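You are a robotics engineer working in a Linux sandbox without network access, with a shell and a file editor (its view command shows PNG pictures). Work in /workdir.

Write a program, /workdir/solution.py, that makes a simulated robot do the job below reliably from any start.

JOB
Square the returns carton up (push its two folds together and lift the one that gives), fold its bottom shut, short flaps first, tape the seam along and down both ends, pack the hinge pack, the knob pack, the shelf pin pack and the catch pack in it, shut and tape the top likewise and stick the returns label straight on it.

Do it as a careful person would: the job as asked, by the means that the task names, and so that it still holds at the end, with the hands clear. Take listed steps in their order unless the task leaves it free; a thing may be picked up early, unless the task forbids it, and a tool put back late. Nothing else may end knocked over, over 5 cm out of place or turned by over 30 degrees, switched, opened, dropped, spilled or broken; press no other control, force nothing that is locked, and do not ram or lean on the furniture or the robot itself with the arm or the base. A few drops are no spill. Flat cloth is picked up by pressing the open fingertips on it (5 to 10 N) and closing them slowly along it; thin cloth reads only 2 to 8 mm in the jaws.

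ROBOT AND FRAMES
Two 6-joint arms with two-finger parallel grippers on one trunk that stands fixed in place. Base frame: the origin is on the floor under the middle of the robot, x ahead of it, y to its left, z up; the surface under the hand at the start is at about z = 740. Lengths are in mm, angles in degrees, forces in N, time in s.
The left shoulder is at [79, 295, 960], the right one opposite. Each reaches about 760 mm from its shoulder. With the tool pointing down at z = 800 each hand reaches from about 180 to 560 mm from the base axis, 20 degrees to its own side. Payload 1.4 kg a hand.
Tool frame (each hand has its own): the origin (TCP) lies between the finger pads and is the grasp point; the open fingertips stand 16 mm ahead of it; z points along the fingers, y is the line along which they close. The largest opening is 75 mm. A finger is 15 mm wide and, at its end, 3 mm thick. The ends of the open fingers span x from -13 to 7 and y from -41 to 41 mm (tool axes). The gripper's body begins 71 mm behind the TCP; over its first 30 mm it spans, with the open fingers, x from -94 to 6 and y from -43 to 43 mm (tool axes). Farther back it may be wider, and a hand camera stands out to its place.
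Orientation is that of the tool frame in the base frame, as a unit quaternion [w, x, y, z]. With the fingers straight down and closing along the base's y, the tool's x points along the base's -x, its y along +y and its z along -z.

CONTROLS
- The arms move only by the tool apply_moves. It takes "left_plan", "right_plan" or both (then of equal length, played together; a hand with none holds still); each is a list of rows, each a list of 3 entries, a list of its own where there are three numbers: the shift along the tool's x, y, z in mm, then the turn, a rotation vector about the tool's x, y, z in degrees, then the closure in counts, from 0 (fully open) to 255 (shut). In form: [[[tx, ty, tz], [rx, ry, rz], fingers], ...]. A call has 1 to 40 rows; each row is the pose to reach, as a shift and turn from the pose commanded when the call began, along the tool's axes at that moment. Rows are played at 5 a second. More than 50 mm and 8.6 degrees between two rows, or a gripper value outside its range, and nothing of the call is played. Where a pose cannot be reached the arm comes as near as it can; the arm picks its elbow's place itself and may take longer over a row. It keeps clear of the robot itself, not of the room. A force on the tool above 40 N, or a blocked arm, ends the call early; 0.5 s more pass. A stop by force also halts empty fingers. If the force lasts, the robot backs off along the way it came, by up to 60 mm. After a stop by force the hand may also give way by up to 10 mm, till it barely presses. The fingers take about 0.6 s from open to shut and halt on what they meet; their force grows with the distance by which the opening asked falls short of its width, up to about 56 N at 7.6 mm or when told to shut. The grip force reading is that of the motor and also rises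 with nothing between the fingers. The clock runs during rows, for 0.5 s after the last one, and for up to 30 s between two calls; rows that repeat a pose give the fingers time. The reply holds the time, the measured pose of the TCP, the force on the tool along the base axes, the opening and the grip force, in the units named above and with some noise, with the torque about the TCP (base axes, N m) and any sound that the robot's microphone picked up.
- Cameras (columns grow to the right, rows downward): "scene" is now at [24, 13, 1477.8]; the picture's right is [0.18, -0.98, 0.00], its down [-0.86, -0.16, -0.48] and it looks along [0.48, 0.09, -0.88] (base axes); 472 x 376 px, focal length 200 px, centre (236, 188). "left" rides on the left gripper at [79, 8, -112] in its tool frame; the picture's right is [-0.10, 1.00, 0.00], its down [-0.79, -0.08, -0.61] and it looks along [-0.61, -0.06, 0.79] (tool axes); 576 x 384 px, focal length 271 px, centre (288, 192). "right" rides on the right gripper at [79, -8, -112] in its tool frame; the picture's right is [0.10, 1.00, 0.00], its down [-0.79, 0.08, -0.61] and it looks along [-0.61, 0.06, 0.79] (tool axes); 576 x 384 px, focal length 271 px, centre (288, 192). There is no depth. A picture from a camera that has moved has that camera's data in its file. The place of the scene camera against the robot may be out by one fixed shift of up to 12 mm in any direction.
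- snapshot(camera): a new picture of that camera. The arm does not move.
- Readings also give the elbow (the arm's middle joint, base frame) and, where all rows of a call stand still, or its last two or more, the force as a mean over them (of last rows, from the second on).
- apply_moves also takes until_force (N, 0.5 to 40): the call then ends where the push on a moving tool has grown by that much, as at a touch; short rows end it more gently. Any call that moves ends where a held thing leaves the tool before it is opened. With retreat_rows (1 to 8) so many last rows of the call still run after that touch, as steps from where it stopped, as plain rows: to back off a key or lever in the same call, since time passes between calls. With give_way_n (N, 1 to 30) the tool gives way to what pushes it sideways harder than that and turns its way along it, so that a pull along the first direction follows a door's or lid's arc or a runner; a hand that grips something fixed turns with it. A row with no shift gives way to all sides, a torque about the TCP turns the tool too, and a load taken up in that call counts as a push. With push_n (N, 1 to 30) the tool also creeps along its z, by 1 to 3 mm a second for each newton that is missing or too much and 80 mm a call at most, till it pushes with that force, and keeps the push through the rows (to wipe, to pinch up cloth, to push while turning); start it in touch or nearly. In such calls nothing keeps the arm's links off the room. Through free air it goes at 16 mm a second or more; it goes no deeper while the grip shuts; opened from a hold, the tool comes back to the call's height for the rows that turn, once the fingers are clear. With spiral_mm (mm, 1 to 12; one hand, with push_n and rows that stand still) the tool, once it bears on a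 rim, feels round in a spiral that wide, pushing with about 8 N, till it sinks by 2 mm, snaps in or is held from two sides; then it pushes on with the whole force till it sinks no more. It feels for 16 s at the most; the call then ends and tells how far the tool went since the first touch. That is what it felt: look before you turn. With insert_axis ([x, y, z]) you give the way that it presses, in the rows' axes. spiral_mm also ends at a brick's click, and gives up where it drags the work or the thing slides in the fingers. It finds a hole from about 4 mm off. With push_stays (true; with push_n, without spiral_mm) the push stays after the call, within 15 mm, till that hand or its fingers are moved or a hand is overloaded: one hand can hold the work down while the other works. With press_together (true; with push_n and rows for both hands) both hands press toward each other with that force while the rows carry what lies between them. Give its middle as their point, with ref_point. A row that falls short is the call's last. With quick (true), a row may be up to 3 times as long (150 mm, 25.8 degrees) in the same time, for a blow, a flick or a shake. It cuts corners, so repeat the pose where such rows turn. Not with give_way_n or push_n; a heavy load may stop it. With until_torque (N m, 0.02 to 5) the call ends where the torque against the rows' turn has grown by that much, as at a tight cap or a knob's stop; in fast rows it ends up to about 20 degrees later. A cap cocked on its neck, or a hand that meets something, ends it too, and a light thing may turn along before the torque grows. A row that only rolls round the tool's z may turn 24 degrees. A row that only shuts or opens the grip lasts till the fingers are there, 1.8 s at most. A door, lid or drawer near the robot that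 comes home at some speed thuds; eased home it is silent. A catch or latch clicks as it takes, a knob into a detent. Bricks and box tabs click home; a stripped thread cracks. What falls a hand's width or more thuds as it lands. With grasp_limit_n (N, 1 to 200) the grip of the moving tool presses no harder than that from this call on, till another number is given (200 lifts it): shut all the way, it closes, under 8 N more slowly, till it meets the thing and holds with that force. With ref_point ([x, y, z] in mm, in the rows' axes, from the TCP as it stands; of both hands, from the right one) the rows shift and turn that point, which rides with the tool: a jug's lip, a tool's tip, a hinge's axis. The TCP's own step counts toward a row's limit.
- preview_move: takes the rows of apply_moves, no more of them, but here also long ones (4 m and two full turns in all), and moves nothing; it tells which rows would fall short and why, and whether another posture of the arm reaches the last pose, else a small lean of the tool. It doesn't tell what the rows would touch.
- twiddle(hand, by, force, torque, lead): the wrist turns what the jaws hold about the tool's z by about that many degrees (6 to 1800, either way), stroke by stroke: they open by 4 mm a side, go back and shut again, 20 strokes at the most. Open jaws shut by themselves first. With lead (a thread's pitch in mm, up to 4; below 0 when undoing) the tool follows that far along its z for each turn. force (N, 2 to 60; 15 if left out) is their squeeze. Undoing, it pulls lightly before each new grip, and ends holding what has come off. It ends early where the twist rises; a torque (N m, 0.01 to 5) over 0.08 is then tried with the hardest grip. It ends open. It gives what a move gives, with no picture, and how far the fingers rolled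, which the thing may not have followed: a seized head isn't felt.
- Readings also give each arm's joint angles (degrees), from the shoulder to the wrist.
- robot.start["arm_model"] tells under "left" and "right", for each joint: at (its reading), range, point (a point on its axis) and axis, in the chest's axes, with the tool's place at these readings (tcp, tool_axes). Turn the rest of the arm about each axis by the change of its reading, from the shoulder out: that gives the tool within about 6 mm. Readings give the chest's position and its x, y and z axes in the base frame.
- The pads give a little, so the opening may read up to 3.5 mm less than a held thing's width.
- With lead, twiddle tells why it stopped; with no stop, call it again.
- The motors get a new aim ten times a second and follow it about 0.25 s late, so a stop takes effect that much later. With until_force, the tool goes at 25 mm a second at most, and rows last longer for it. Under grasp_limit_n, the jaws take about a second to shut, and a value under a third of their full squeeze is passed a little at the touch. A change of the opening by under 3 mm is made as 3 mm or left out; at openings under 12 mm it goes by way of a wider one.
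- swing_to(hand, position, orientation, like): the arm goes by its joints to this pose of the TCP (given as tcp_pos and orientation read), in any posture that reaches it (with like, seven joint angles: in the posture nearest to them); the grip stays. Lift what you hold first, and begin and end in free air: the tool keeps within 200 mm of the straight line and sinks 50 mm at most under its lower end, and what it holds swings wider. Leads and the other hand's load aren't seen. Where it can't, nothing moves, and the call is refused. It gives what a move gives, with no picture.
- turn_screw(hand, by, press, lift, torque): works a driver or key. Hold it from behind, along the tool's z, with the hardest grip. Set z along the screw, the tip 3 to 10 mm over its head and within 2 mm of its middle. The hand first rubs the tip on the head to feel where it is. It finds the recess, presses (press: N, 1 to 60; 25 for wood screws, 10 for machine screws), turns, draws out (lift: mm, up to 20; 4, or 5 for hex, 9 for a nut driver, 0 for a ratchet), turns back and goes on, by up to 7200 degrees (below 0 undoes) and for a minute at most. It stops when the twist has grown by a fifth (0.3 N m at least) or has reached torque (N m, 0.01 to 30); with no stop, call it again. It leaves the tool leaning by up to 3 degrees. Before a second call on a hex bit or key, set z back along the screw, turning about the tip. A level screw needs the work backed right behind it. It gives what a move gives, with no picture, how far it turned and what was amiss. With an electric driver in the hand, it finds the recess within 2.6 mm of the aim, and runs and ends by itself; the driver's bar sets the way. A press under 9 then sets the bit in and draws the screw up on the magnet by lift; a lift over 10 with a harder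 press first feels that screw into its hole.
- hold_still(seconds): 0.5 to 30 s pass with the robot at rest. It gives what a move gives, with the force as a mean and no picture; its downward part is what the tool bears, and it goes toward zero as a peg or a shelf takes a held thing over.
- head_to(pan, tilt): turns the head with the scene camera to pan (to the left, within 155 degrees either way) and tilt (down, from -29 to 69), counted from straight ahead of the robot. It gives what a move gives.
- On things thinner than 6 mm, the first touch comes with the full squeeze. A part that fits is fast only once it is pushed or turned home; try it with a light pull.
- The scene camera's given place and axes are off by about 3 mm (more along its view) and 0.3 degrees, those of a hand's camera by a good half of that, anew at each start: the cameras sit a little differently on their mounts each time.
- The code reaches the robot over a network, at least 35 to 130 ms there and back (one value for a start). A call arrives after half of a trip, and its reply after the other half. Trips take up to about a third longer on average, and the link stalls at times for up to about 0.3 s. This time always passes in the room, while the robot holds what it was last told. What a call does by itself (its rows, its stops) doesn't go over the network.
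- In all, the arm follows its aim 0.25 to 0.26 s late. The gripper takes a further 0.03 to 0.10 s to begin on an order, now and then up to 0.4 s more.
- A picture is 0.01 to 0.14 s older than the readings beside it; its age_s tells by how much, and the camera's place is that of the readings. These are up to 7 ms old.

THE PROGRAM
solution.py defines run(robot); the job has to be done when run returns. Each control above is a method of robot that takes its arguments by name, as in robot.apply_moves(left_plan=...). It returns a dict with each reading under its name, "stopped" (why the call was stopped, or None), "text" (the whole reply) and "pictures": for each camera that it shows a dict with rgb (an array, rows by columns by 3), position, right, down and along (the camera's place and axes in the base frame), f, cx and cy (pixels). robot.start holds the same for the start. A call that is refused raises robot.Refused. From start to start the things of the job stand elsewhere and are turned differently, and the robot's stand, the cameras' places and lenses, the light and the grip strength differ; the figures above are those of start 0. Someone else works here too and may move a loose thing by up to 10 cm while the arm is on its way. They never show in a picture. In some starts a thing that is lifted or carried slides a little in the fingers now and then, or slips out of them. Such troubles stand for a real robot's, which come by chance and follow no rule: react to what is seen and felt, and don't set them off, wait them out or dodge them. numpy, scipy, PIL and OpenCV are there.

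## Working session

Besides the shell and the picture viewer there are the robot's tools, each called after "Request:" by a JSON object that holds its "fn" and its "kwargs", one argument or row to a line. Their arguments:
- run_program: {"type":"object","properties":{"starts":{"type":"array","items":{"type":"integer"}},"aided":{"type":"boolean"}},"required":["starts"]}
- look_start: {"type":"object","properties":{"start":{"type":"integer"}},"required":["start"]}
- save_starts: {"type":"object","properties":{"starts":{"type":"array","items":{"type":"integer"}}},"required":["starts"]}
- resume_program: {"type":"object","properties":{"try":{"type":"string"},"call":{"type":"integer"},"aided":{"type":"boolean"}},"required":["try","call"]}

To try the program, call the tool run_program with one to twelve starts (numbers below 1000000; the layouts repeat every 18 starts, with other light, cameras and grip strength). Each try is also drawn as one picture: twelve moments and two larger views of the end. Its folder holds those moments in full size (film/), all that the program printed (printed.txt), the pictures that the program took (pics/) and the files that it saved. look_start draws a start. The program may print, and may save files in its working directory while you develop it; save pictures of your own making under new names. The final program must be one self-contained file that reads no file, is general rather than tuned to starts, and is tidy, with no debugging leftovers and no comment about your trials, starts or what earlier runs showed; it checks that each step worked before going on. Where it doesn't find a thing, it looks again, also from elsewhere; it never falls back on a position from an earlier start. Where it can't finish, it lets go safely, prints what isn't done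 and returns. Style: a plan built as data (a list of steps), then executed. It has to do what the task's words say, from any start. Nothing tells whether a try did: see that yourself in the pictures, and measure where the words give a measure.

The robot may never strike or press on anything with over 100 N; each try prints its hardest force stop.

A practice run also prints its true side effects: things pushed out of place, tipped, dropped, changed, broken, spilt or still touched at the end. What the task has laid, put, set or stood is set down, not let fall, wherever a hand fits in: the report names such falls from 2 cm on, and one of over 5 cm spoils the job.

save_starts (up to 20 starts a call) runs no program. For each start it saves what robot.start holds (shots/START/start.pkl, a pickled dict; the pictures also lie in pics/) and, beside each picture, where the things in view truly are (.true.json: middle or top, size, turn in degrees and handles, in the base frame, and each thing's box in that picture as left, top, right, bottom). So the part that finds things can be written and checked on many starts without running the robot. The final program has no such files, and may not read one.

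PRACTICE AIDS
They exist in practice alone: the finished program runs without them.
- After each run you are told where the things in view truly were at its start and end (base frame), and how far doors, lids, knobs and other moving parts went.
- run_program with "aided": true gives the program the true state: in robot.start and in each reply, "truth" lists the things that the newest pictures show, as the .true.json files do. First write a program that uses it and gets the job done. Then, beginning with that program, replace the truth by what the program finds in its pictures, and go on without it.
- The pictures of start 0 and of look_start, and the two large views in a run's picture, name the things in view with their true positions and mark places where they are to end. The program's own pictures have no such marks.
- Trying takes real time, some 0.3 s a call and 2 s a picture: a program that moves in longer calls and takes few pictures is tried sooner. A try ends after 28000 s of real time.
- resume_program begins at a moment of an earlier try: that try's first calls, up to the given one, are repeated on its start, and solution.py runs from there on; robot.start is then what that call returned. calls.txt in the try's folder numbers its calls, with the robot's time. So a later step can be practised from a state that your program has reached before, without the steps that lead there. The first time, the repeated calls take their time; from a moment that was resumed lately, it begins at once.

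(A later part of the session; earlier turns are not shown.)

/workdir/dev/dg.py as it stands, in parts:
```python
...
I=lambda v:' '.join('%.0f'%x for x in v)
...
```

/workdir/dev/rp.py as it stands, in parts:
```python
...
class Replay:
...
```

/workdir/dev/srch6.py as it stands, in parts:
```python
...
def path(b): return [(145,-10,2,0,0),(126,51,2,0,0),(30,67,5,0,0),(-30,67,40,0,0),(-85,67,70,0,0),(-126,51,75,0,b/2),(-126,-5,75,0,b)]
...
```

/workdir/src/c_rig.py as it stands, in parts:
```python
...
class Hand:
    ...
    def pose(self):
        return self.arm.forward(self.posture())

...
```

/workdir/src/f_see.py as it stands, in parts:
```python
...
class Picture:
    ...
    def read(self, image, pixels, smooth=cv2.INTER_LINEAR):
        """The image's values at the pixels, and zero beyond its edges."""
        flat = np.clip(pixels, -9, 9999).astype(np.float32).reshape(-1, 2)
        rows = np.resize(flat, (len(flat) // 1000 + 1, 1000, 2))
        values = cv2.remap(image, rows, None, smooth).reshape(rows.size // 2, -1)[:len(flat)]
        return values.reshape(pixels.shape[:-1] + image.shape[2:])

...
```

```bash
cd /workdir; ./sm 8 170
```

```text
## 099_start19
  (slide@ 65) look 88 slr 0.72 carton 391 -235 746 y-90 [88 0 0 0 0] ERR 1 1 0|-1 -0 -0 [0 0 0 -0 0] moved 89 1
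  square the carton up: the carton has not stayed square
  (crease_long@ 244) look 264 slr 0.77 tape g 445 -360 997 y-123 ERR 1 0 -4|33 -84 -36 tilt88 moved 4 1
  267 first true 101 -2 68 t2 | fk 100 2 66 t3 | aim 100 0 66 F 1 -1 4 c -4 -0 -0
  269 top true 46 -2 67 t3 | fk 44 3 68 t4 | aim 40 0 66 F 2 -0 0 c -4 -0 -0
  273 tilted true -4 -4 66 t30 | fk -5 0 68 t31 | aim -10 0 64 F 3 -0 5 c -4 -0 -0
  275 tilted true -35 -10 65 t62 | fk -37 -5 69 t63 | aim -50 0 63 F 4 -2 4 c -4 -0 -0
  277 tilted true -71 -9 65 t85 | fk -76 -3 69 t87 | aim -80 0 63 F 5 -2 4 c -4 -0 -0
  281 last true -98 -7 65 t85 | fk -103 -0 69 t86 | aim -104 0 63 F 7 -2 4 c -4 1 -0
  283 last true -106 -5 64 t83 | fk -111 2 67 t84 | aim -110 0 66 F 6 -2 -2 c -4 1 -0
  285 last true -137 -5 62 t82 | fk -142 3 65 t83 | aim -140 0 66 F 9 -4 -3 c -4 1 -0
  287 last true -135 -4 36 t84 | fk -141 2 37 t84 | aim -140 0 36 F 2 -2 -2 c -4 1 -0
  289 last true -124 -10 29 t84 | fk -126 3 30 t84 | aim -126 0 36 F -12 2 -7 c 0 1 -0
  291 last true -124 -11 -20 t83 | fk -125 3 -19 t84 | aim -126 0 -20 F 0 -3 -2 c 1 1 -0
  TEXT 295 ['heard: snap']
  (tape@ 312) look 348 slr 0.77 carton 362 -235 824 y-80 [1 90 90 90 90] ERR 2 -1 1|1 0 0 [0 0 0 -0 -0] moved 38 90
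  turn the carton over: the carton has not turned
  (stow hinge pack@ 413) look 436 sr 0.68 knob p 271 -57 775 y-71 ERR 3 -2 16|0 0 80 moved 93 79
  look 438 s 0.71 knob p 271 -57 759 y-143 ERR 2 -2 0|0 0 7 moved 92 6
  pack the knob pack: the knob pack had to be looked for
  (crease_long@ 623) look 643 slr 0.77 tape g 393 -437 915 y-120 ERR 2 0 -4|34 -84 -42 tilt88 moved 4 1
  TEXT 645 ['heard: snap, rip, rip']
  646 first true 100 -1 67 t2 | fk 99 4 68 t3 | aim 100 0 66 F 1 0 5 c -4 -1 2
  648 top true 48 -0 67 t3 | fk 45 5 69 t4 | aim 40 0 66 F 2 -2 2 c -4 -1 2
  652 tilted true -6 2 66 t30 | fk -6 4 70 t31 | aim -10 0 64 F 3 -0 5 c -4 -1 2
  654 tilted true -34 -6 66 t62 | fk -37 -4 71 t64 | aim -50 0 63 F 3 -2 5 c -4 -1 2
  656 tilted true -71 -3 65 t85 | fk -76 -2 72 t87 | aim -80 0 63 F 3 -2 6 c -4 -1 2
  tape the top: the left hand has no room to hold the carton
  look 672 s 0.62 carton 403 -226 794 y-93 [1 82 86 90 91] moved 3 1
  look 673 s 0.61 carton 403 -226 795 y-93 [1 80 87 90 90] moved 1 0
  (recovered@ 674) look 686 sl 0.57 carton 404 -227 793 y-93 [1 77 82 83 89] ERR -0 -2 -2|0 0 -1 [1 0 -8 -7 -1] moved 3 0
  look 694 slr 0.76 tape g 393 -436 918 y-115 ERR 1 1 -3|34 -84 -40 tilt88 moved 4 1
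  TEXT 696 ['heard: rip, snap, rip, rip']
  697 first true 124 -26 41 t6 | fk 118 -18 46 t6 | aim 100 0 66 F 4 1 -2 c -6 -3 4
  699 top true 124 -41 35 t18 | fk 111 -34 40 t16 | aim 40 0 66 F 10 0 -3 c -6 -3 4
  TEXT 702 ['heard: snap']
  703 tilted true 90 -30 35 t32 | fk 3 -20 43 t32 | aim -10 0 64 F 5 -2 -3 c -83 20 4
  705 tilted true 57 -27 65 t64 | fk -25 -17 73 t65 | aim -50 0 63 F 4 -2 5 c -83 20 4
  707 tilted true 16 -24 66 t87 | fk -75 -3 73 t87 | aim -80 0 63 F 3 -1 6 c -83 20 4
  tape the top: the left hand has no room to hold the carton
  look 723 s 0.62 carton 445 -112 791 y-109 [-1 83 74 106 104] moved 125 16
  flaps 83 74 106 104 -> 86 80 72 4
  (recovered@ 725) look 741 sl 0.62 carton 446 -114 798 y-109 [0 78 75 75 76] ERR 1 -4 3|0 0 -0 [1 -12 -15 -15 -15] moved 3 0
  look 744 slr 0.76 tape g 376 -310 920 y-119 ERR 0 -3 -3|19 -91 -48 tilt88 moved 5 3
  TEXT 746 ['heard: snap, rip, rip']
  747 first true 62 -10 67 t3 | fk 103 -2 63 t4 | aim 100 0 66 F 2 -1 3 c 38 -3 -3
  749 top true 9 -0 67 t5 | fk 48 2 64 t5 | aim 40 0 66 F 3 -1 4 c 38 -3 -3
  753 tilted true -51 4 67 t29 | fk -9 0 65 t30 | aim -10 0 64 F 4 0 5 c 38 -3 -3
  755 tilted true -87 7 65 t59 | fk -46 -2 68 t61 | aim -50 0 63 F 7 -2 4 c 38 -3 -3
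  757 tilted true -82 2 64 t84 | fk -41 -7 69 t86 | aim -80 0 63 F 2 -0 4 c 38 -3 -3
  761 last true -83 -0 64 t87 | fk -41 -9 69 t88 | aim -104 0 63 F -2 2 1 c 38 -3 -3
  763 last true -84 -5 65 t84 | fk -45 -12 66 t85 | aim -110 0 66 F -1 2 -3 c 38 -3 -3
  765 last true -86 -12 65 t83 | fk -45 -19 67 t84 | aim -140 0 66 F 1 0 -3 c 38 -3 -3
  767 last true -80 -16 65 t87 | fk -39 -23 64 t89 | aim -140 0 36 F 2 -1 3 c 38 -3 -3
  769 last true -70 -23 65 t89 | fk -32 -23 62 t89 | aim -126 0 36 F -2 0 -2 c 38 -3 -3
  TEXT 770 ['heard: snap']
  771 last true -61 -27 65 t100 | fk -22 -25 58 t100 | aim -126 0 -20 F -4 1 5 c 38 -3 -3
  tape the top: there is no tape on the seam and the left end
  (recovered@ 808) look 827 slr 0.76 tape g 379 -311 919 y-117 ERR -1 -3 -3|20 -91 -50 tilt88 moved 5 3
  TEXT 829 ['heard: snap, rip, rip']
  830 first true 101 -5 68 t3 | fk 100 -0 65 t3 | aim 100 0 66 F 1 -0 5 c -3 -2 -2
  832 top true 50 -2 67 t5 | fk 47 2 65 t4 | aim 40 0 66 F 3 -0 3 c -3 -2 -2
  836 tilted true -5 -2 66 t30 | fk -5 2 66 t31 | aim -10 0 64 F 6 -1 5 c -3 -2 -2
  838 tilted true -44 -2 65 t60 | fk -45 1 68 t61 | aim -50 0 63 F 7 -1 3 c -3 -2 -2
  840 tilted true -39 -8 65 t83 | fk -41 -7 68 t85 | aim -80 0 63 F 4 -1 4 c -3 -2 -2
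  tape the top: a move was cut short: out of reach
  NOWAY from 512 107 913 room -9 {'carton': 1}
  NOWAY to 296 -695 830 room 24 {}
  tape the top: no free way for the right hand
  NOWAY from 512 109 918 room -10 {'carton': 1}
  NOWAY to 296 -695 830 room 24 {}
  tape the top: no free way for the right hand
  NOWAY from 511 108 913 room -6 {'carton': -1}
  NOWAY to 296 -695 830 room 24 {}
  take the hands away: no free way for the right hand
  NOWAY from 511 108 911 room -5 {'carton': -1}
  NOWAY to 296 -695 830 room 24 {}
  take the hands away: no free way for the right hand
  NOWAY from 512 110 915 room -8 {'carton': -1}
  NOWAY to 296 -695 830 room 24 {}
  take the hands away: no free way for the right hand
  NOWAY from 512 111 918 room -12 {'carton': -1}
  NOWAY to 296 -695 830 room 24 {}
  take the hands away: no free way for the right hand
  NOWAY from 513 111 918 room -12 {'carton': -1, 'trunk': 14}
  NOWAY to 296 -695 830 room 24 {}
  take the hands away: no free way for the right hand
  NOWAY from 513 112 921 room -12 {'carton': -1, 'trunk': 14}
  NOWAY to 296 -695 830 room 24 {}
  take the hands away: no free way for the right hand
  END 858 1649 NOT DONE tape the top
## 099_start20
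  (park_gun@ 51) look 65 slr 0.72 carton 337 -201 746 y-76 [88 0 0 0 0] ERR 1 0 1|-1 -0 -0 [0 0 0 0 0] moved 62 13
  look 78 slr 0.69 carton 339 -200 746 y-77 [88 0 0 0 0] ERR -0 0 1|-1 -0 0 [0 0 0 0 0] moved 62 13
  look 91 slr 0.71 carton 339 -197 746 y-79 [88 0 0 0 0] ERR -0 0 1|-1 -0 0 [0 0 0 0 0] moved 63 11
  look 104 slr 0.70 carton 346 -197 746 y-81 [88 0 0 0 0] ERR -1 -0 1|-1 -0 0 [0 0 0 0 0] moved 56 10
  look 117 slr 0.70 carton 354 -198 746 y-82 [88 0 0 0 0] ERR 1 0 1|-1 -0 -0 [-0 0 0 0 0] moved 49 9
  look 130 slr 0.68 carton 361 -198 746 y-84 [88 0 0 0 0] ERR 1 -0 1|-1 -0 0 [-0 0 0 0 0] moved 41 7
  look 143 slr 0.66 carton 364 -199 746 y-82 [88 0 0 0 0] ERR 0 0 1|-1 -0 -0 [0 0 0 0 0] moved 38 8
  look 156 slr 0.67 carton 363 -200 746 y-81 [88 0 0 0 0] ERR -0 -1 1|-1 -0 0 [0 0 0 0 0] moved 38 9
  square the carton up: the flat carton does not slide
  (recovered@ 163) look 177 slr 0.69 carton 365 -199 746 y-83 [88 0 0 0 0] ERR 0 -0 1|-1 -0 -0 [-0 0 0 0 0] moved 36 7
  look 190 slr 0.68 carton 364 -197 746 y-83 [88 0 0 0 0] ERR 0 0 1|-1 -0 0 [0 0 0 0 0] moved 36 7
  look 204 slr 0.71 carton 366 -197 746 y-86 [88 0 0 0 0] ERR 1 1 -0|-1 -0 -0 [0 0 0 0 0] moved 35 4
  look 217 slr 0.73 carton 366 -197 746 y-86 [88 0 0 0 0] ERR 1 -0 0|-1 -0 0 [-0 0 0 0 0] moved 35 4
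  look 231 slr 0.67 carton 367 -195 746 y-88 [88 0 0 0 0] ERR 1 0 1|-1 -0 0 [0 0 0 0 0] moved 34 2
  look 245 slr 0.73 carton 368 -195 746 y-88 [88 0 0 0 0] ERR 1 -0 0|-1 -0 0 [0 0 0 0 0] moved 34 2
  look 258 slr 0.73 carton 366 -194 746 y-87 [88 0 0 0 0] ERR 1 1 0|-1 -0 0 [0 0 0 0 0] moved 35 3
  look 271 slr 0.72 carton 366 -194 746 y-87 [88 0 0 0 0] ERR 1 -0 0|-1 -0 -0 [0 0 0 0 0] moved 35 3
  square the carton up: the flat carton does not slide
  (recovered@ 278) look 292 slr 0.72 carton 364 -195 746 y-87 [88 0 0 0 0] ERR 0 -1 0|-1 -0 0 [0 0 0 0 0] moved 36 3
  look 305 slr 0.71 carton 367 -194 746 y-88 [88 0 0 0 0] ERR 0 0 0|-1 -0 0 [0 0 0 0 0] moved 34 1
  look 318 slr 0.71 carton 368 -195 746 y-87 [88 0 0 0 0] ERR 2 0 0|-1 -0 -0 [0 0 0 0 0] moved 34 3
  look 331 slr 0.72 carton 367 -194 746 y-89 [88 0 0 0 0] ERR 0 0 0|-1 -0 0 [0 0 0 0 0] moved 34 1
  look 344 slr 0.71 carton 367 -194 746 y-87 [88 0 0 0 0] ERR 1 -0 0|-1 -0 -0 [0 0 0 0 0] moved 34 3
  look 357 slr 0.71 carton 374 -196 746 y-86 [88 0 0 0 0] ERR 1 -0 0|-1 -0 -0 [0 0 0 0 0] moved 28 4
  look 370 slr 0.72 carton 372 -196 746 y-85 [88 0 0 0 0] ERR 1 -1 0|-1 -0 -0 [0 0 0 0 0] moved 29 5
  look 383 slr 0.73 carton 370 -195 746 y-87 [88 0 0 0 0] ERR 1 0 0|-1 -0 -0 [0 0 0 0 0] moved 32 3
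  square the carton up: the flat carton does not slide
  (recovered@ 390) look 404 slr 0.73 carton 366 -195 746 y-87 [88 0 0 0 0] ERR 1 -1 0|-1 -0 0 [0 0 0 0 0] moved 35 3
  look 417 slr 0.73 carton 363 -196 746 y-82 [88 0 0 0 0] ERR -1 -0 0|-1 -0 -0 [0 0 0 0 0] moved 38 8
  look 430 slr 0.70 carton 369 -196 746 y-83 [88 0 0 0 0] ERR 0 0 0|-1 -0 -0 [0 0 0 0 0] moved 33 7
  look 443 slr 0.69 carton 373 -196 746 y-84 [88 0 0 0 0] ERR 2 1 0|-1 -0 -0 [0 0 0 0 0] moved 28 6
  look 456 slr 0.73 carton 371 -197 746 y-89 [88 0 0 0 0] ERR 1 0 0|-1 -0 -0 [0 0 0 0 0] moved 28 1
  look 470 slr 0.68 carton 371 -198 746 y-89 [88 0 0 0 0] ERR 1 -1 1|-1 -0 -0 [0 0 0 0 0] moved 30 1
  look 483 slr 0.70 carton 359 -187 746 y-90 [88 0 0 0 0] ERR 0 0 1|-1 0 0 [0 0 0 0 0] moved 43 0
  look 497 slr 0.69 carton 367 -189 746 y-91 [88 0 0 0 0] ERR 1 0 0|-1 0 0 [0 0 0 0 0] moved 37 1
  square the carton up: the flat carton does not slide
  (recovered@ 504) look 518 slr 0.71 carton 366 -189 746 y-90 [88 0 0 0 0] ERR 1 -0 0|-1 0 0 [0 0 0 0 0] moved 37 0
  look 531 slr 0.70 carton 365 -189 746 y-92 [88 0 0 0 0] ERR 1 -0 0|-1 0 -0 [0 0 0 0 0] moved 36 2
  look 544 slr 0.70 carton 366 -189 746 y-92 [88 0 0 0 0] ERR 1 0 0|-1 0 0 [0 0 0 0 0] moved 36 2
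  look 557 slr 0.70 carton 366 -189 746 y-92 [88 0 0 0 0] ERR 2 0 0|-1 0 -0 [0 0 0 0 0] moved 36 2
  look 570 slr 0.69 carton 362 -188 746 y-92 [88 0 0 0 0] ERR 1 -0 0|-1 0 -0 [0 0 0 0 0] moved 40 2
  look 583 slr 0.69 carton 363 -189 746 y-91 [88 0 0 0 0] ERR 1 -1 0|-1 0 0 [0 0 0 0 0] moved 39 1
  look 596 slr 0.70 carton 358 -190 746 y-88 [88 0 0 0 0] ERR 1 -0 0|-1 -0 -0 [0 0 0 0 0] moved 44 2
  look 609 slr 0.71 carton 361 -191 746 y-89 [88 0 0 0 0] ERR 1 0 0|-1 -0 0 [0 0 0 0 0] moved 41 1
  square the carton up: the flat carton does not slide
  (recovered@ 616) look 630 slr 0.70 carton 363 -192 746 y-92 [88 0 0 0 0] ERR 1 1 0|-1 0 -0 [0 0 0 0 0] moved 38 2
  look 643 slr 0.71 carton 367 -194 746 y-87 [88 0 0 0 0] ERR 1 -0 0|-1 -0 0 [0 0 0 0 0] moved 34 3
  look 656 slr 0.72 carton 368 -195 746 y-89 [88 0 0 0 0] ERR 1 -0 0|-1 -0 0 [0 0 0 0 0] moved 33 1
  look 669 slr 0.72 carton 366 -195 746 y-89 [88 0 0 0 0] ERR 0 0 0|-1 -0 -0 [0 0 0 0 0] moved 35 1
  look 682 slr 0.73 carton 367 -196 746 y-88 [88 0 0 0 0] ERR 1 -0 0|-1 -0 -0 [0 0 0 0 0] moved 34 2
  look 695 slr 0.73 carton 366 -197 746 y-85 [88 0 0 0 0] ERR 1 -0 0|-1 -0 0 [0 0 0 0 0] moved 34 4
  look 708 slr 0.72 carton 369 -197 746 y-88 [88 0 0 0 0] ERR 1 -0 0|-1 -0 0 [0 0 0 0 0] moved 32 2
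  look 722 slr 0.67 carton 369 -197 746 y-87 [88 0 0 0 0] ERR 1 -0 1|-1 -0 0 [0 0 0 0 0] moved 32 3
  square the carton up: the flat carton does not slide
  (free_hands@ 728) END 728 1139 NOT DONE square the carton up
## 099_start21
  (park_gun@ 51) square the carton up: the left hand has missed the shelf pin pack
  (recovered@ 64) look 67 sl 0.83 shelf  478 -77 755 y46 ERR 0 -0 0|0 0 0 moved 69 1
  square the carton up: the shelf pin pack has moved
  (make_room@ 109) look 124 slr 0.65 carton 382 -171 746 y-94 [88 0 0 0 0] ERR 0 -0 0|-1 0 0 [0 0 0 0 0] moved 21 0
  (crease_long@ 260) look 280 slr 0.77 tape g 394 -333 999 y-107 ERR 2 -1 -4|55 -78 -62 tilt90 moved 5 1
  283 first true 124 -29 41 t7 | fk 116 -23 44 t7 | aim 100 0 66 F 0 0 -2 c -6 1 0
  285 top true 124 -43 31 t18 | fk 112 -36 32 t17 | aim 40 0 66 F 7 -1 -7 c -6 1 0
  TEXT 286 ['heard: snap']
  289 tilted true 126 -10 44 t33 | fk 10 -13 54 t34 | aim -10 -0 64 F 5 -3 -4 c -110 11 4
  291 tilted true 125 -5 48 t59 | fk -14 -23 79 t66 | aim -50 -0 63 F 11 -2 -1 c -126 3 14
  293 tilted true 124 11 53 t81 | fk -49 -41 84 t89 | aim -80 -0 63 F 16 2 2 c -157 -19 14
  297 last true 115 -12 60 t84 | fk -72 -46 61 t85 | aim -104 0 63 F 32 11 -3 c -176 -32 0
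  299 last true 115 -14 62 t83 | fk -81 -43 62 t84 | aim -110 0 66 F 30 12 -10 c -184 -31 -0
  301 last true 112 -16 61 t81 | fk -112 -40 62 t82 | aim -140 0 66 F 14 8 -7 c -204 -22 0
  303 last true 61 -17 64 t95 | fk -130 -8 62 t90 | aim -140 0 36 F 2 0 1 c -180 -19 11
  305 last true 65 -21 67 t98 | fk -118 -3 59 t90 | aim -126 0 36 F -7 -5 -1 c -168 -13 12
  307 last true 69 -17 65 t95 | fk -119 4 49 t98 | aim -126 0 -20 F -7 -3 15 c -167 -12 -1
  look 315 sr 0.82 tape g 346 -658 853 y21 ERR 2 0 -3|8 -20 -1 tilt20 moved 23 22
  slip 4 22 gap 21.8/58
  look 321 s 0.53 carton 491 -198 874 y-93 [3 90 90 90 90] moved 106 3
  look 322 s 0.71 carton 693 -111 872 y-88 [5 90 90 90 90] moved 285 8
  tape the bottom: the carton had to be looked for
  (recovered@ 330) turn the carton over: there is no room to turn the carton over
  (recovered@ 338) turn the carton over: there is no room to turn the carton over
  (recovered@ 346) turn the carton over: there is no room to turn the carton over
  (recovered@ 354) turn the carton over: there is no room to turn the carton over
  (recovered@ 362) turn the carton over: there is no room to turn the carton over
  (recovered@ 370) turn the carton over: there is no room to turn the carton over
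  (free_hands@ 376) END 376 659 NOT DONE turn the carton over
## 099_start22
  (crease_long@ 214) look 234 slr 0.76 tape g 476 -344 999 y-134 ERR 1 -1 -1|40 -80 -35 tilt88 moved 4 1
  237 first true 102 -0 68 t3 | fk 99 3 70 t3 | aim 100 -0 66 F -0 0 6 c -4 1 -1
  239 top true 51 0 67 t5 | fk 47 6 71 t4 | aim 40 -0 66 F 1 -1 3 c -4 1 -1
  243 tilted true -4 0 67 t30 | fk -9 4 69 t30 | aim -10 -0 64 F 4 -2 5 c -4 -1 -1
  245 tilted true -37 -7 66 t62 | fk -42 -4 69 t62 | aim -50 -0 63 F 4 -1 3 c -4 -1 -1
  247 tilted true -70 -6 65 t85 | fk -75 -3 68 t86 | aim -80 -0 63 F 5 -2 4 c -4 -1 -1
  251 last true -98 -1 65 t85 | fk -102 1 68 t86 | aim -104 -0 63 F 6 -2 5 c -4 -1 -1
  253 last true -106 -0 65 t83 | fk -112 1 66 t83 | aim -110 -0 66 F 5 -2 -2 c -4 -1 -1
  255 last true -137 -3 63 t82 | fk -142 1 64 t83 | aim -140 -0 66 F 7 -3 -4 c -4 -1 -1
  257 last true -136 -1 36 t84 | fk -141 1 37 t84 | aim -140 -0 36 F 2 -1 -3 c -4 -1 -1
  259 last true -124 -6 28 t84 | fk -125 2 30 t85 | aim -126 -0 36 F -10 2 -6 c 1 -1 -1
  261 last true -124 -8 -18 t84 | fk -124 2 -19 t84 | aim -126 -0 -20 F -2 -2 -1 c 1 -0 -1
  TEXT 265 ['heard: snap']
  (tape@ 282) look 300 slr 0.50 carton 555 -189 873 y-94 [1 90 90 90 90] ERR -50 6 49|-8 -90 3 [1 0 0 -0 -0] moved 144 90
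  look 304 s 0.76 carton 605 -196 823 y-96 [1 90 90 90 90] moved 186 10
  turn the carton over: the carton had to be looked for
  (crease_long@ 583) look 603 slr 0.77 tape g 438 -413 917 y-130 ERR 0 0 -1|32 -84 -39 tilt88 moved 3 1
  TEXT 605 ['heard: rip, snap, rip, rip']
  606 first true 103 -3 68 t3 | fk 100 3 69 t3 | aim 100 -0 66 F 1 -1 6 c -5 -0 0
  608 top true 50 1 68 t4 | fk 47 6 70 t4 | aim 40 -0 66 F 1 -2 6 c -5 -0 0
  612 tilted true -3 4 66 t30 | fk -6 5 70 t30 | aim -10 -0 64 F 3 -2 6 c -5 -0 0
  614 tilted true -36 -3 65 t62 | fk -40 -3 70 t63 | aim -50 -0 63 F 3 -2 6 c -5 -0 0
  616 tilted true -71 -2 64 t85 | fk -75 -2 70 t86 | aim -80 -0 63 F 4 -2 6 c -5 -0 0
  620 last true -98 2 64 t85 | fk -103 1 69 t86 | aim -104 -0 63 F 3 -1 7 c -5 -0 0
  622 last true -105 3 64 t84 | fk -111 1 67 t84 | aim -110 -0 66 F 5 -2 -1 c -5 -0 0
  624 last true -136 6 61 t82 | fk -142 2 64 t83 | aim -140 -0 66 F 6 -2 -2 c -5 -0 0
  626 last true -136 5 34 t84 | fk -142 1 37 t84 | aim -140 -0 36 F 5 -3 -1 c -5 -0 0
  628 last true -126 3 25 t83 | fk -130 4 27 t83 | aim -126 -0 36 F -12 1 -5 c -5 -0 0
  TEXT 629 ['heard: rip, snap, rip']
  630 last true -126 5 -23 t83 | fk -131 5 -23 t83 | aim -126 -0 -20 F -3 -3 -1 c -5 -0 0
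  TEXT 634 ['heard: snap']
  (aside@ 707) END 707 1323 done
## 099_start24
  (park_gun@ 51) look 52 s 0.62 carton 473 -199 746 y-90 [88 0 0 0 0] ERR -0 -0 -2|-1 -0 1 [0 0 0 0 0] moved 1 1
  (crease_long@ 200) look 220 slr 0.77 tape g 480 -346 998 y-140 ERR -0 -1 -1|38 -80 -33 tilt88 moved 3 2
  223 first true 103 -0 68 t3 | fk 101 1 68 t3 | aim 100 -0 66 F 1 -2 3 c -3 1 -1
  225 top true 48 2 68 t4 | fk 46 3 69 t4 | aim 40 0 66 F 1 -2 4 c -3 1 -1
  229 tilted true -4 -1 67 t30 | fk -7 0 67 t31 | aim -10 -0 64 F 2 -1 5 c -3 -1 -1
  231 tilted true -41 -2 64 t60 | fk -42 -3 67 t62 | aim -50 0 63 F 5 -1 3 c -3 -1 -1
  233 tilted true -74 -1 63 t84 | fk -76 -2 67 t85 | aim -80 0 63 F 5 -1 5 c -3 -1 -1
  237 last true -100 2 63 t84 | fk -103 -0 66 t85 | aim -104 -0 63 F 5 -1 5 c -3 -1 -1
  239 last true -107 0 66 t83 | fk -111 1 64 t83 | aim -110 -0 66 F 6 -3 -3 c -3 -1 -1
  241 last true -136 -1 66 t83 | fk -140 -1 64 t83 | aim -140 -0 66 F -2 1 -3 c -3 -1 -1
  243 last true -138 -1 38 t84 | fk -140 -1 36 t84 | aim -140 -0 36 F -1 1 -2 c -3 -1 -1
  245 last true -124 -7 32 t85 | fk -122 -1 31 t85 | aim -126 -0 36 F -9 2 -7 c 2 -1 -1
  247 last true -123 -7 -14 t85 | fk -121 -1 -17 t85 | aim -126 -0 -20 F 1 -2 -2 c 2 -1 -1
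  TEXT 251 ['heard: snap']
  (tape@ 268) look 286 slr 0.54 carton 554 -187 874 y-95 [2 90 90 90 90] ERR -47 1 50|-7 -90 2 [1 0 0 -0 -0] moved 143 90
  look 290 s 0.72 carton 600 -190 822 y-96 [0 90 90 90 90] moved 180 10
  turn the carton over: the carton had to be looked for
  (recovered@ 297) turn the carton over: the left hand has no room to turn the carton over
  (recovered@ 304) turn the carton over: the left hand has no room to turn the carton over
  (recovered@ 311) turn the carton over: the left hand has no room to turn the carton over
  (recovered@ 318) turn the carton over: the left hand has no room to turn the carton over
  (recovered@ 325) turn the carton over: the left hand has no room to turn the carton over
  (free_hands@ 331) END 331 623 NOT DONE turn the carton over
## 099_start28
  (stand_up@ 104) anchor left 8 -6 -11 -> 2 -3 -2 False
  (crease_long@ 203) look 223 slr 0.79 tape g 450 -331 998 y-98 ERR -0 -1 -3|51 -79 -51 tilt89 moved 4 1
  226 first true 100 -4 68 t2 | fk 99 2 69 t3 | aim 100 0 66 F 1 -1 4 c -3 1 0
  228 top true 49 -1 67 t4 | fk 46 5 70 t4 | aim 40 0 66 F 2 -2 4 c -3 1 0
  232 tilted true -4 -2 66 t30 | fk -5 2 69 t31 | aim -10 -0 64 F 3 -1 5 c -3 -2 0
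  234 tilted true -41 -6 64 t61 | fk -42 -4 69 t63 | aim -50 -0 63 F 5 -1 2 c -3 -2 0
  236 tilted true -72 -5 65 t85 | fk -75 -2 69 t86 | aim -80 -0 63 F 7 -3 5 c -3 -2 0
  240 last true -98 -5 64 t85 | fk -101 -2 68 t86 | aim -104 -0 63 F 8 -2 4 c -4 -2 0
  242 last true -105 -4 66 t84 | fk -110 -1 67 t84 | aim -110 -0 66 F 7 -2 -2 c -3 -2 0
  244 last true -134 -6 67 t79 | fk -134 -3 61 t84 | aim -140 -0 66 F -0 0 -4 c -3 -2 0
  246 last true -129 -6 29 t84 | fk -135 -2 30 t84 | aim -140 -0 36 F 1 -1 -5 c -3 -2 0
  248 last true -122 -8 28 t87 | fk -125 4 33 t85 | aim -126 -0 36 F 1 -2 -4 c 5 -3 0
  250 last true -122 -14 -16 t85 | fk -119 -3 -16 t85 | aim -126 -0 -20 F 5 -2 -3 c 5 -3 0
  TEXT 254 ['heard: snap']
  (stow hinge pack@ 346) pack the knob pack: a move was cut short: out of reach
  anchor left -1 -0 5 -> -1 -2 2 False
  (recovered@ 362) pack the knob pack: a move was cut short: out of reach
  anchor left -3 -4 3 -> 1 -2 3 False
  (recovered@ 377) pack the knob pack: a move was cut short: out of reach
  anchor left -0 -0 3 -> 0 -2 3 False
  (recovered@ 392) pack the knob pack: a move was cut short: out of reach
  anchor left -2 -2 3 -> -1 -2 1 False
  (recovered@ 407) pack the knob pack: a move was cut short: out of reach
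  anchor left -2 -1 1 -> 1 -2 2 False
  (recovered@ 422) pack the knob pack: a move was cut short: out of reach
  anchor left 2 -1 4 -> 0 -2 2 False
  (free_hands@ 434) END 434 750 NOT DONE pack the knob pack
## 099_start31
  (park_gun@ 51) look 65 slr 0.77 carton 472 -127 746 y-12 [88 0 0 0 0] ERR 1 -1 -0|-0 -1 -0 [0 0 -0 -0 0] moved 61 34
  (slide@ 92) look 115 slr 0.74 carton 427 -182 746 y-97 [88 0 0 0 0] ERR 2 -1 0|-1 0 0 [0 0 -0 -0 -0] moved 90 2
  square the carton up: the carton has not stayed square
  (slide@ 122) look 145 slr 0.73 carton 427 -173 747 y-98 [88 2 -2 -1 4] ERR 0 -1 1|-1 0 0 [-0 2 -2 -1 4] moved 99 1
  square the carton up: the carton has not stayed square
  (slide@ 152) look 175 slr 0.74 carton 428 -164 748 y-99 [88 3 0 -2 4] ERR -1 -0 1|-1 0 0 [-0 3 -0 -2 4] moved 98 1
  square the carton up: the carton has not stayed square
  (slide@ 182) look 205 slr 0.74 carton 433 -156 747 y-100 [88 2 -2 -0 -7] ERR 2 -1 1|-1 0 -0 [-0 2 -2 -1 -7] moved 97 1
  square the carton up: the carton has not stayed square
  (slide@ 225) look 248 slr 0.74 carton 411 -190 747 y-95 [88 3 -1 1 -9] ERR 2 -1 0|-1 0 -0 [-0 3 -1 0 -9] moved 95 1
  square the carton up: the carton has not stayed square
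  (slide@ 255) look 278 slr 0.75 carton 413 -175 747 y-97 [88 4 -1 1 -11] ERR 2 -1 0|-1 0 -0 [-0 4 -1 0 -11] moved 94 2
  square the carton up: the carton has not stayed square
  (free_hands@ 283) END 283 660 NOT DONE square the carton up
## 099_start34
  (park_gun@ 51) look 57 slr 0.62 carton 324 -231 746 y-85 [88 0 0 0 0] ERR 1 -0 0|-1 -0 0 [0 0 0 0 0] moved 1 0
  look 65 slr 0.74 carton 332 -240 746 y-74 [88 0 0 0 0] ERR 0 -2 1|-1 -0 -0 [-0 0 0 0 0] moved 71 17
  look 70 slr 0.62 carton 333 -239 746 y-74 [88 0 0 0 0] ERR 1 -1 1|-1 -0 -1 [-0 0 0 0 0] moved 1 0
  look 78 slr 0.74 carton 344 -230 746 y-76 [88 0 0 0 0] ERR -1 -0 1|-1 -0 -0 [0 0 0 0 0] moved 57 15
  look 91 slr 0.71 carton 363 -230 746 y-79 [88 0 0 0 0] ERR 0 -1 1|-1 -0 -0 [-0 0 0 0 0] moved 39 11
  look 104 slr 0.69 carton 377 -231 746 y-82 [88 0 0 0 0] ERR 1 -2 1|-1 -0 -1 [0 0 0 0 0] moved 24 8
  (crease_long@ 267) look 287 slr 0.79 tape g 470 -362 999 y-90 ERR 0 -0 -3|62 -72 -57 tilt89 moved 5 2
  290 first true 102 -0 67 t2 | fk 101 5 68 t3 | aim 100 0 66 F -0 -0 3 c -5 0 0
  292 top true 49 1 67 t3 | fk 47 4 69 t4 | aim 40 0 66 F 2 -1 4 c -5 0 0
  296 tilted true -8 1 66 t29 | fk -8 4 69 t30 | aim -10 0 64 F 2 -3 6 c -5 -1 0
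  298 tilted true -38 -6 65 t61 | fk -40 -4 69 t63 | aim -50 0 63 F 4 -2 4 c -5 -1 0
  300 tilted true -72 -4 65 t84 | fk -76 -2 70 t86 | aim -80 0 63 F 4 -1 4 c -5 -1 0
  304 last true -98 1 66 t85 | fk -102 2 69 t86 | aim -104 0 63 F 5 -2 5 c -5 -1 0
  306 last true -106 -1 66 t83 | fk -111 2 67 t84 | aim -110 0 66 F 5 -3 -2 c -5 -1 0
  308 last true -137 -2 62 t82 | fk -141 1 65 t84 | aim -140 0 66 F 6 -3 -3 c -5 -1 0
  310 last true -139 -2 34 t82 | fk -142 1 38 t84 | aim -140 0 36 F 1 -0 -2 c -5 -1 0
  312 last true -124 -9 29 t84 | fk -123 0 31 t84 | aim -126 0 36 F -5 0 -6 c 0 -2 0
  314 last true -124 -7 -17 t84 | fk -123 0 -18 t85 | aim -126 0 -20 F -1 -1 -1 c 0 -2 0
  TEXT 318 ['heard: snap']
  (tape@ 335) look 353 slr 0.70 carton 538 -185 824 y-77 [1 90 90 90 90] ERR 0 -2 -0|1 0 -0 [-1 0 0 0 -0] moved 117 8
  look 371 slr 0.45 carton 351 -234 793 y-86 [2 90 90 90 90] ERR -46 -3 -31|-4 90 0 [1 0 0 -0 -0] moved 37 1
  look 374 s 0.77 carton 399 -234 818 y-87 [0 90 90 90 90] moved 27 90
  turn the carton over: the carton had to be looked for
  (stow knob pack@ 476) look 514 sr 0.49 shelf  353 -282 762 y-91 ERR -2 -1 0|0 0 -0 moved 4 0
  look 519 s 0.69 shelf  250 -719 755 y-162 ERR -105 -438 -7|0 0 -71 moved 446 71
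  pack the shelf pin pack: the shelf pin pack is not in the carton
  (recovered@ 528) look 532 sr 0.65 shelf  302 -691 755 y-148 ERR -52 -411 -7|0 0 -57 moved 60 14
  look 535 s 0.66 shelf  296 -699 755 y-155 ERR -58 -418 -7|0 0 -65 moved 51 7
  look 538 rs 0.61 shelf  273 -701 755 y-160 ERR -82 -420 -7|0 0 -69 moved 30 2
  look 541 rrs 0.69 shelf  375 -680 762 y-164 ERR 20 -399 0|0 0 -73 moved 131 2
  pack the shelf pin pack: the shelf pin pack had to be looked for
  (recovered@ 550) pack the shelf pin pack: no hand has room to move the shelf pin pack
  (recovered@ 559) pack the shelf pin pack: no hand has room to move the shelf pin pack
  (recovered@ 568) pack the shelf pin pack: no hand has room to move the shelf pin pack
  (recovered@ 577) pack the shelf pin pack: no hand has room to move the shelf pin pack
  (free_hands@ 583) END 583 1052 NOT DONE pack the shelf pin pack
```

```bash
cd /workdir; python3 - <<'EOF'
s=open('sm').read()
s=s.replace("        if s.startswith('slip'):","""        m=re.match(r'\\d+ (\\w+) true (\\S+) (\\S+) (\\S+) .*aim (\\S+) (\\S+) (\\S+)',s)
        if m and max(abs(float(m[k])-float(m[k+3])) for k in(2,3,4))<17: continue
        if s.startswith('anchor') or s.endswith("['heard: snap']"): continue
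        key=re.sub(r'[-\\d. ]','',s)[:40]; seen[key]=seen.get(key,0)+1
        if seen[key]>3: continue
        if s.startswith('slip'):""").replace("last=''\n    try","last=''; seen={}\n    try")
s=s.replace("""        key=re.sub(r'[-\\d. ]','',s)[:40]; seen[key]=seen.get(key,0)+1
        if seen[key]>3: continue
""","").replace("        print(' ',","""        key=re.sub(r'[-\\d. ]','',s)[:40]; seen[key]=seen.get(key,0)+1
        if seen[key]>3: continue
        print(' ',""")
open('sm','w').write(s)
EOF
cat > dev/tr.py <<'EOF'
# tr.py RUN a b : hands' tips in the carton's frame, lag and force, from saved states
import sys; sys.path.insert(0,'/workdir/dev')
from rp import *
r=Replay(sys.argv[1]); a,b=map(int,sys.argv[2:4])
for k in sorted(r.mem):
    if a<=k<=b:
        S=pickle.loads(zlib.decompress(r.mem[k]))[1]
        print(k,' || '.join(f'{I(h.pose()@TIP)} lag {I(h.aim.pose@TIP-h.pose()@TIP)} F {I(h.force)} z {I(h.pose().R[:,2]*10)}' for h in S['hands']))
EOF
python3 dev/tr.py 099_start24 274 283; echo; python3 dev/tr.py 095_start0 271 280; grep -A3 "STEP 6" runs/099_start2[24]/log.txt runs/099_start34/log.txt runs/099_start19/log.txt runs/099_start28/log.txt| grep look | cut -c1-130
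```

```text
275 452 -20 864 lag 3 1 3 F -1 0 3 z 3 -9 -2 || 469 -271 864 lag 2 -0 3 F 2 -3 -2 z 2 9 -4
276 455 -31 868 lag 0 1 -1 F -2 15 1 z 4 -9 -2 || 470 -259 864 lag -0 -2 3 F 1 -15 -1 z 2 9 -4
277 455 -29 882 lag 0 -0 7 F -1 12 -4 z 3 -9 -1 || 470 -258 883 lag -0 -3 6 F 1 -12 -3 z 2 9 -4
278 443 -40 904 lag -1 1 7 F -2 14 -4 z 2 -10 -2 || 461 -268 909 lag -3 -3 2 F 2 -14 -2 z 2 9 -3
279 429 -49 904 lag 0 1 7 F -2 14 -3 z 1 -10 -2 || 449 -277 911 lag -3 -3 1 F -0 -10 -1 z 2 9 -3
280 417 -57 885 lag -1 -0 3 F -4 15 0 z 1 -10 -3 || 437 -285 892 lag -3 -3 -3 F -0 -11 1 z 2 9 -3
281 408 -69 850 lag -4 5 -3 F -4 9 1 z -1 -9 -4 || 421 -291 848 lag 1 -6 -1 F -1 -4 1 z 2 9 -3
282 405 -78 835 lag -2 14 -13 F -2 1 1 z -2 -9 -4 || 415 -286 824 lag 7 -11 -1 F -2 2 1 z 1 9 -3
283 404 -40 820 lag -2 1 2 F 4 -2 -2 z -2 -9 -4 || 427 -322 823 lag -3 1 -0 F -1 3 2 z 2 9 -3

271 450 -4 868 lag 2 -0 -0 F -1 1 2 z 3 -9 -2 || 468 -258 865 lag 2 1 3 F 1 -3 -1 z 2 9 -4
272 451 -17 867 lag 2 2 1 F -4 15 1 z 3 -9 -2 || 468 -244 865 lag 1 -3 2 F 2 -15 -1 z 2 9 -3
273 451 -16 883 lag 2 1 8 F -2 11 -3 z 3 -9 -2 || 469 -243 886 lag 0 -4 5 F 1 -12 -2 z 2 9 -4
274 439 -29 907 lag 1 1 7 F -1 13 -3 z 1 -10 -2 || 459 -255 911 lag -2 -5 4 F 2 -12 -2 z 2 9 -3
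275 427 -42 912 lag 0 2 2 F -5 14 1 z 1 -10 -2 || 448 -269 914 lag -3 -3 1 F 1 -11 -1 z 2 9 -3
276 413 -55 889 lag 1 3 2 F -5 14 0 z -0 -10 -3 || 435 -281 891 lag -3 -3 1 F 1 -11 1 z 2 9 -3
277 399 -66 847 lag 2 2 2 F -6 14 0 z -2 -10 -3 || 422 -294 853 lag -3 -4 -3 F -0 -10 2 z 2 9 -3
278 398 -67 828 lag 3 3 -2 F -7 14 0 z -2 -9 -3 || 422 -295 829 lag -2 -3 -3 F -0 -11 2 z 2 9 -3
279 401 -40 823 lag -2 1 3 F 1 -1 -2 z -2 -9 -3 || 425 -322 827 lag -3 -0 -1 F -2 2 2 z 2 9 -3
runs/099_start22/log.txt-   look 288 slr 0.71 carton 455 -143 876 y-86 [0 90 90 90 90] ERR -1 -1 2|0 0 2 [-0 0 0 -0 -0] moved 1 0
runs/099_start22/log.txt-   look 300 slr 0.50 carton 555 -189 873 y-94 [1 90 90 90 90] ERR -50 6 49|-8 -90 3 [1 0 0 -0 -0] moved 1
runs/099_start22/log.txt-   look 304 s 0.76 carton 605 -196 823 y-96 [1 90 90 90 90] moved 186 10
runs/099_start24/log.txt-   look 274 slr 0.70 carton 463 -145 875 y-86 [1 90 90 90 90] ERR -1 -1 1|0 0 2 [0 0 0 -0 -0] moved 1 0
runs/099_start24/log.txt-   look 286 slr 0.54 carton 554 -187 874 y-95 [2 90 90 90 90] ERR -47 1 50|-7 -90 2 [1 0 0 -0 -0] moved 1
runs/099_start24/log.txt-   look 290 s 0.72 carton 600 -190 822 y-96 [0 90 90 90 90] moved 180 10
runs/099_start34/log.txt-   look 341 slr 0.72 carton 450 -161 874 y-88 [1 90 90 90 90] ERR -2 0 0|0 0 2 [0 0 0 -0 -0] moved 2 0
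runs/099_start34/log.txt-   look 353 slr 0.70 carton 538 -185 824 y-77 [1 90 90 90 90] ERR 0 -2 -0|1 0 -0 [-1 0 0 0 -0] moved 117 
runs/099_start19/log.txt-   look 318 slr 0.69 carton 449 -154 875 y-92 [0 90 90 90 90] ERR 1 1 1|0 0 1 [-1 0 0 -0 -0] moved 3 1
runs/099_start19/log.txt-   look 330 slr 0.72 carton 433 -188 824 y-82 [0 90 90 90 90] ERR -0 -1 1|1 0 1 [-0 0 0 -0 -0] moved 15 5
runs/099_start28/log.txt-   look 277 slr 0.71 carton 446 -136 875 y-93 [0 90 90 90 90] ERR 0 1 1|0 0 2 [-1 0 0 -0 -0] moved 2 0
runs/099_start28/log.txt-   look 289 slr 0.77 carton 414 -180 824 y-86 [0 90 90 90 90] ERR 1 -1 0|1 0 0 [-1 0 0 -0 -0] moved 7 0
runs/099_start28/log.txt-   look 294 slr 0.74 carton 414 -181 823 y-87 [-0 90 90 90 90] ERR 2 -1 -1|1 0 0 [-1 0 0 -0 -0] moved 2 0
```

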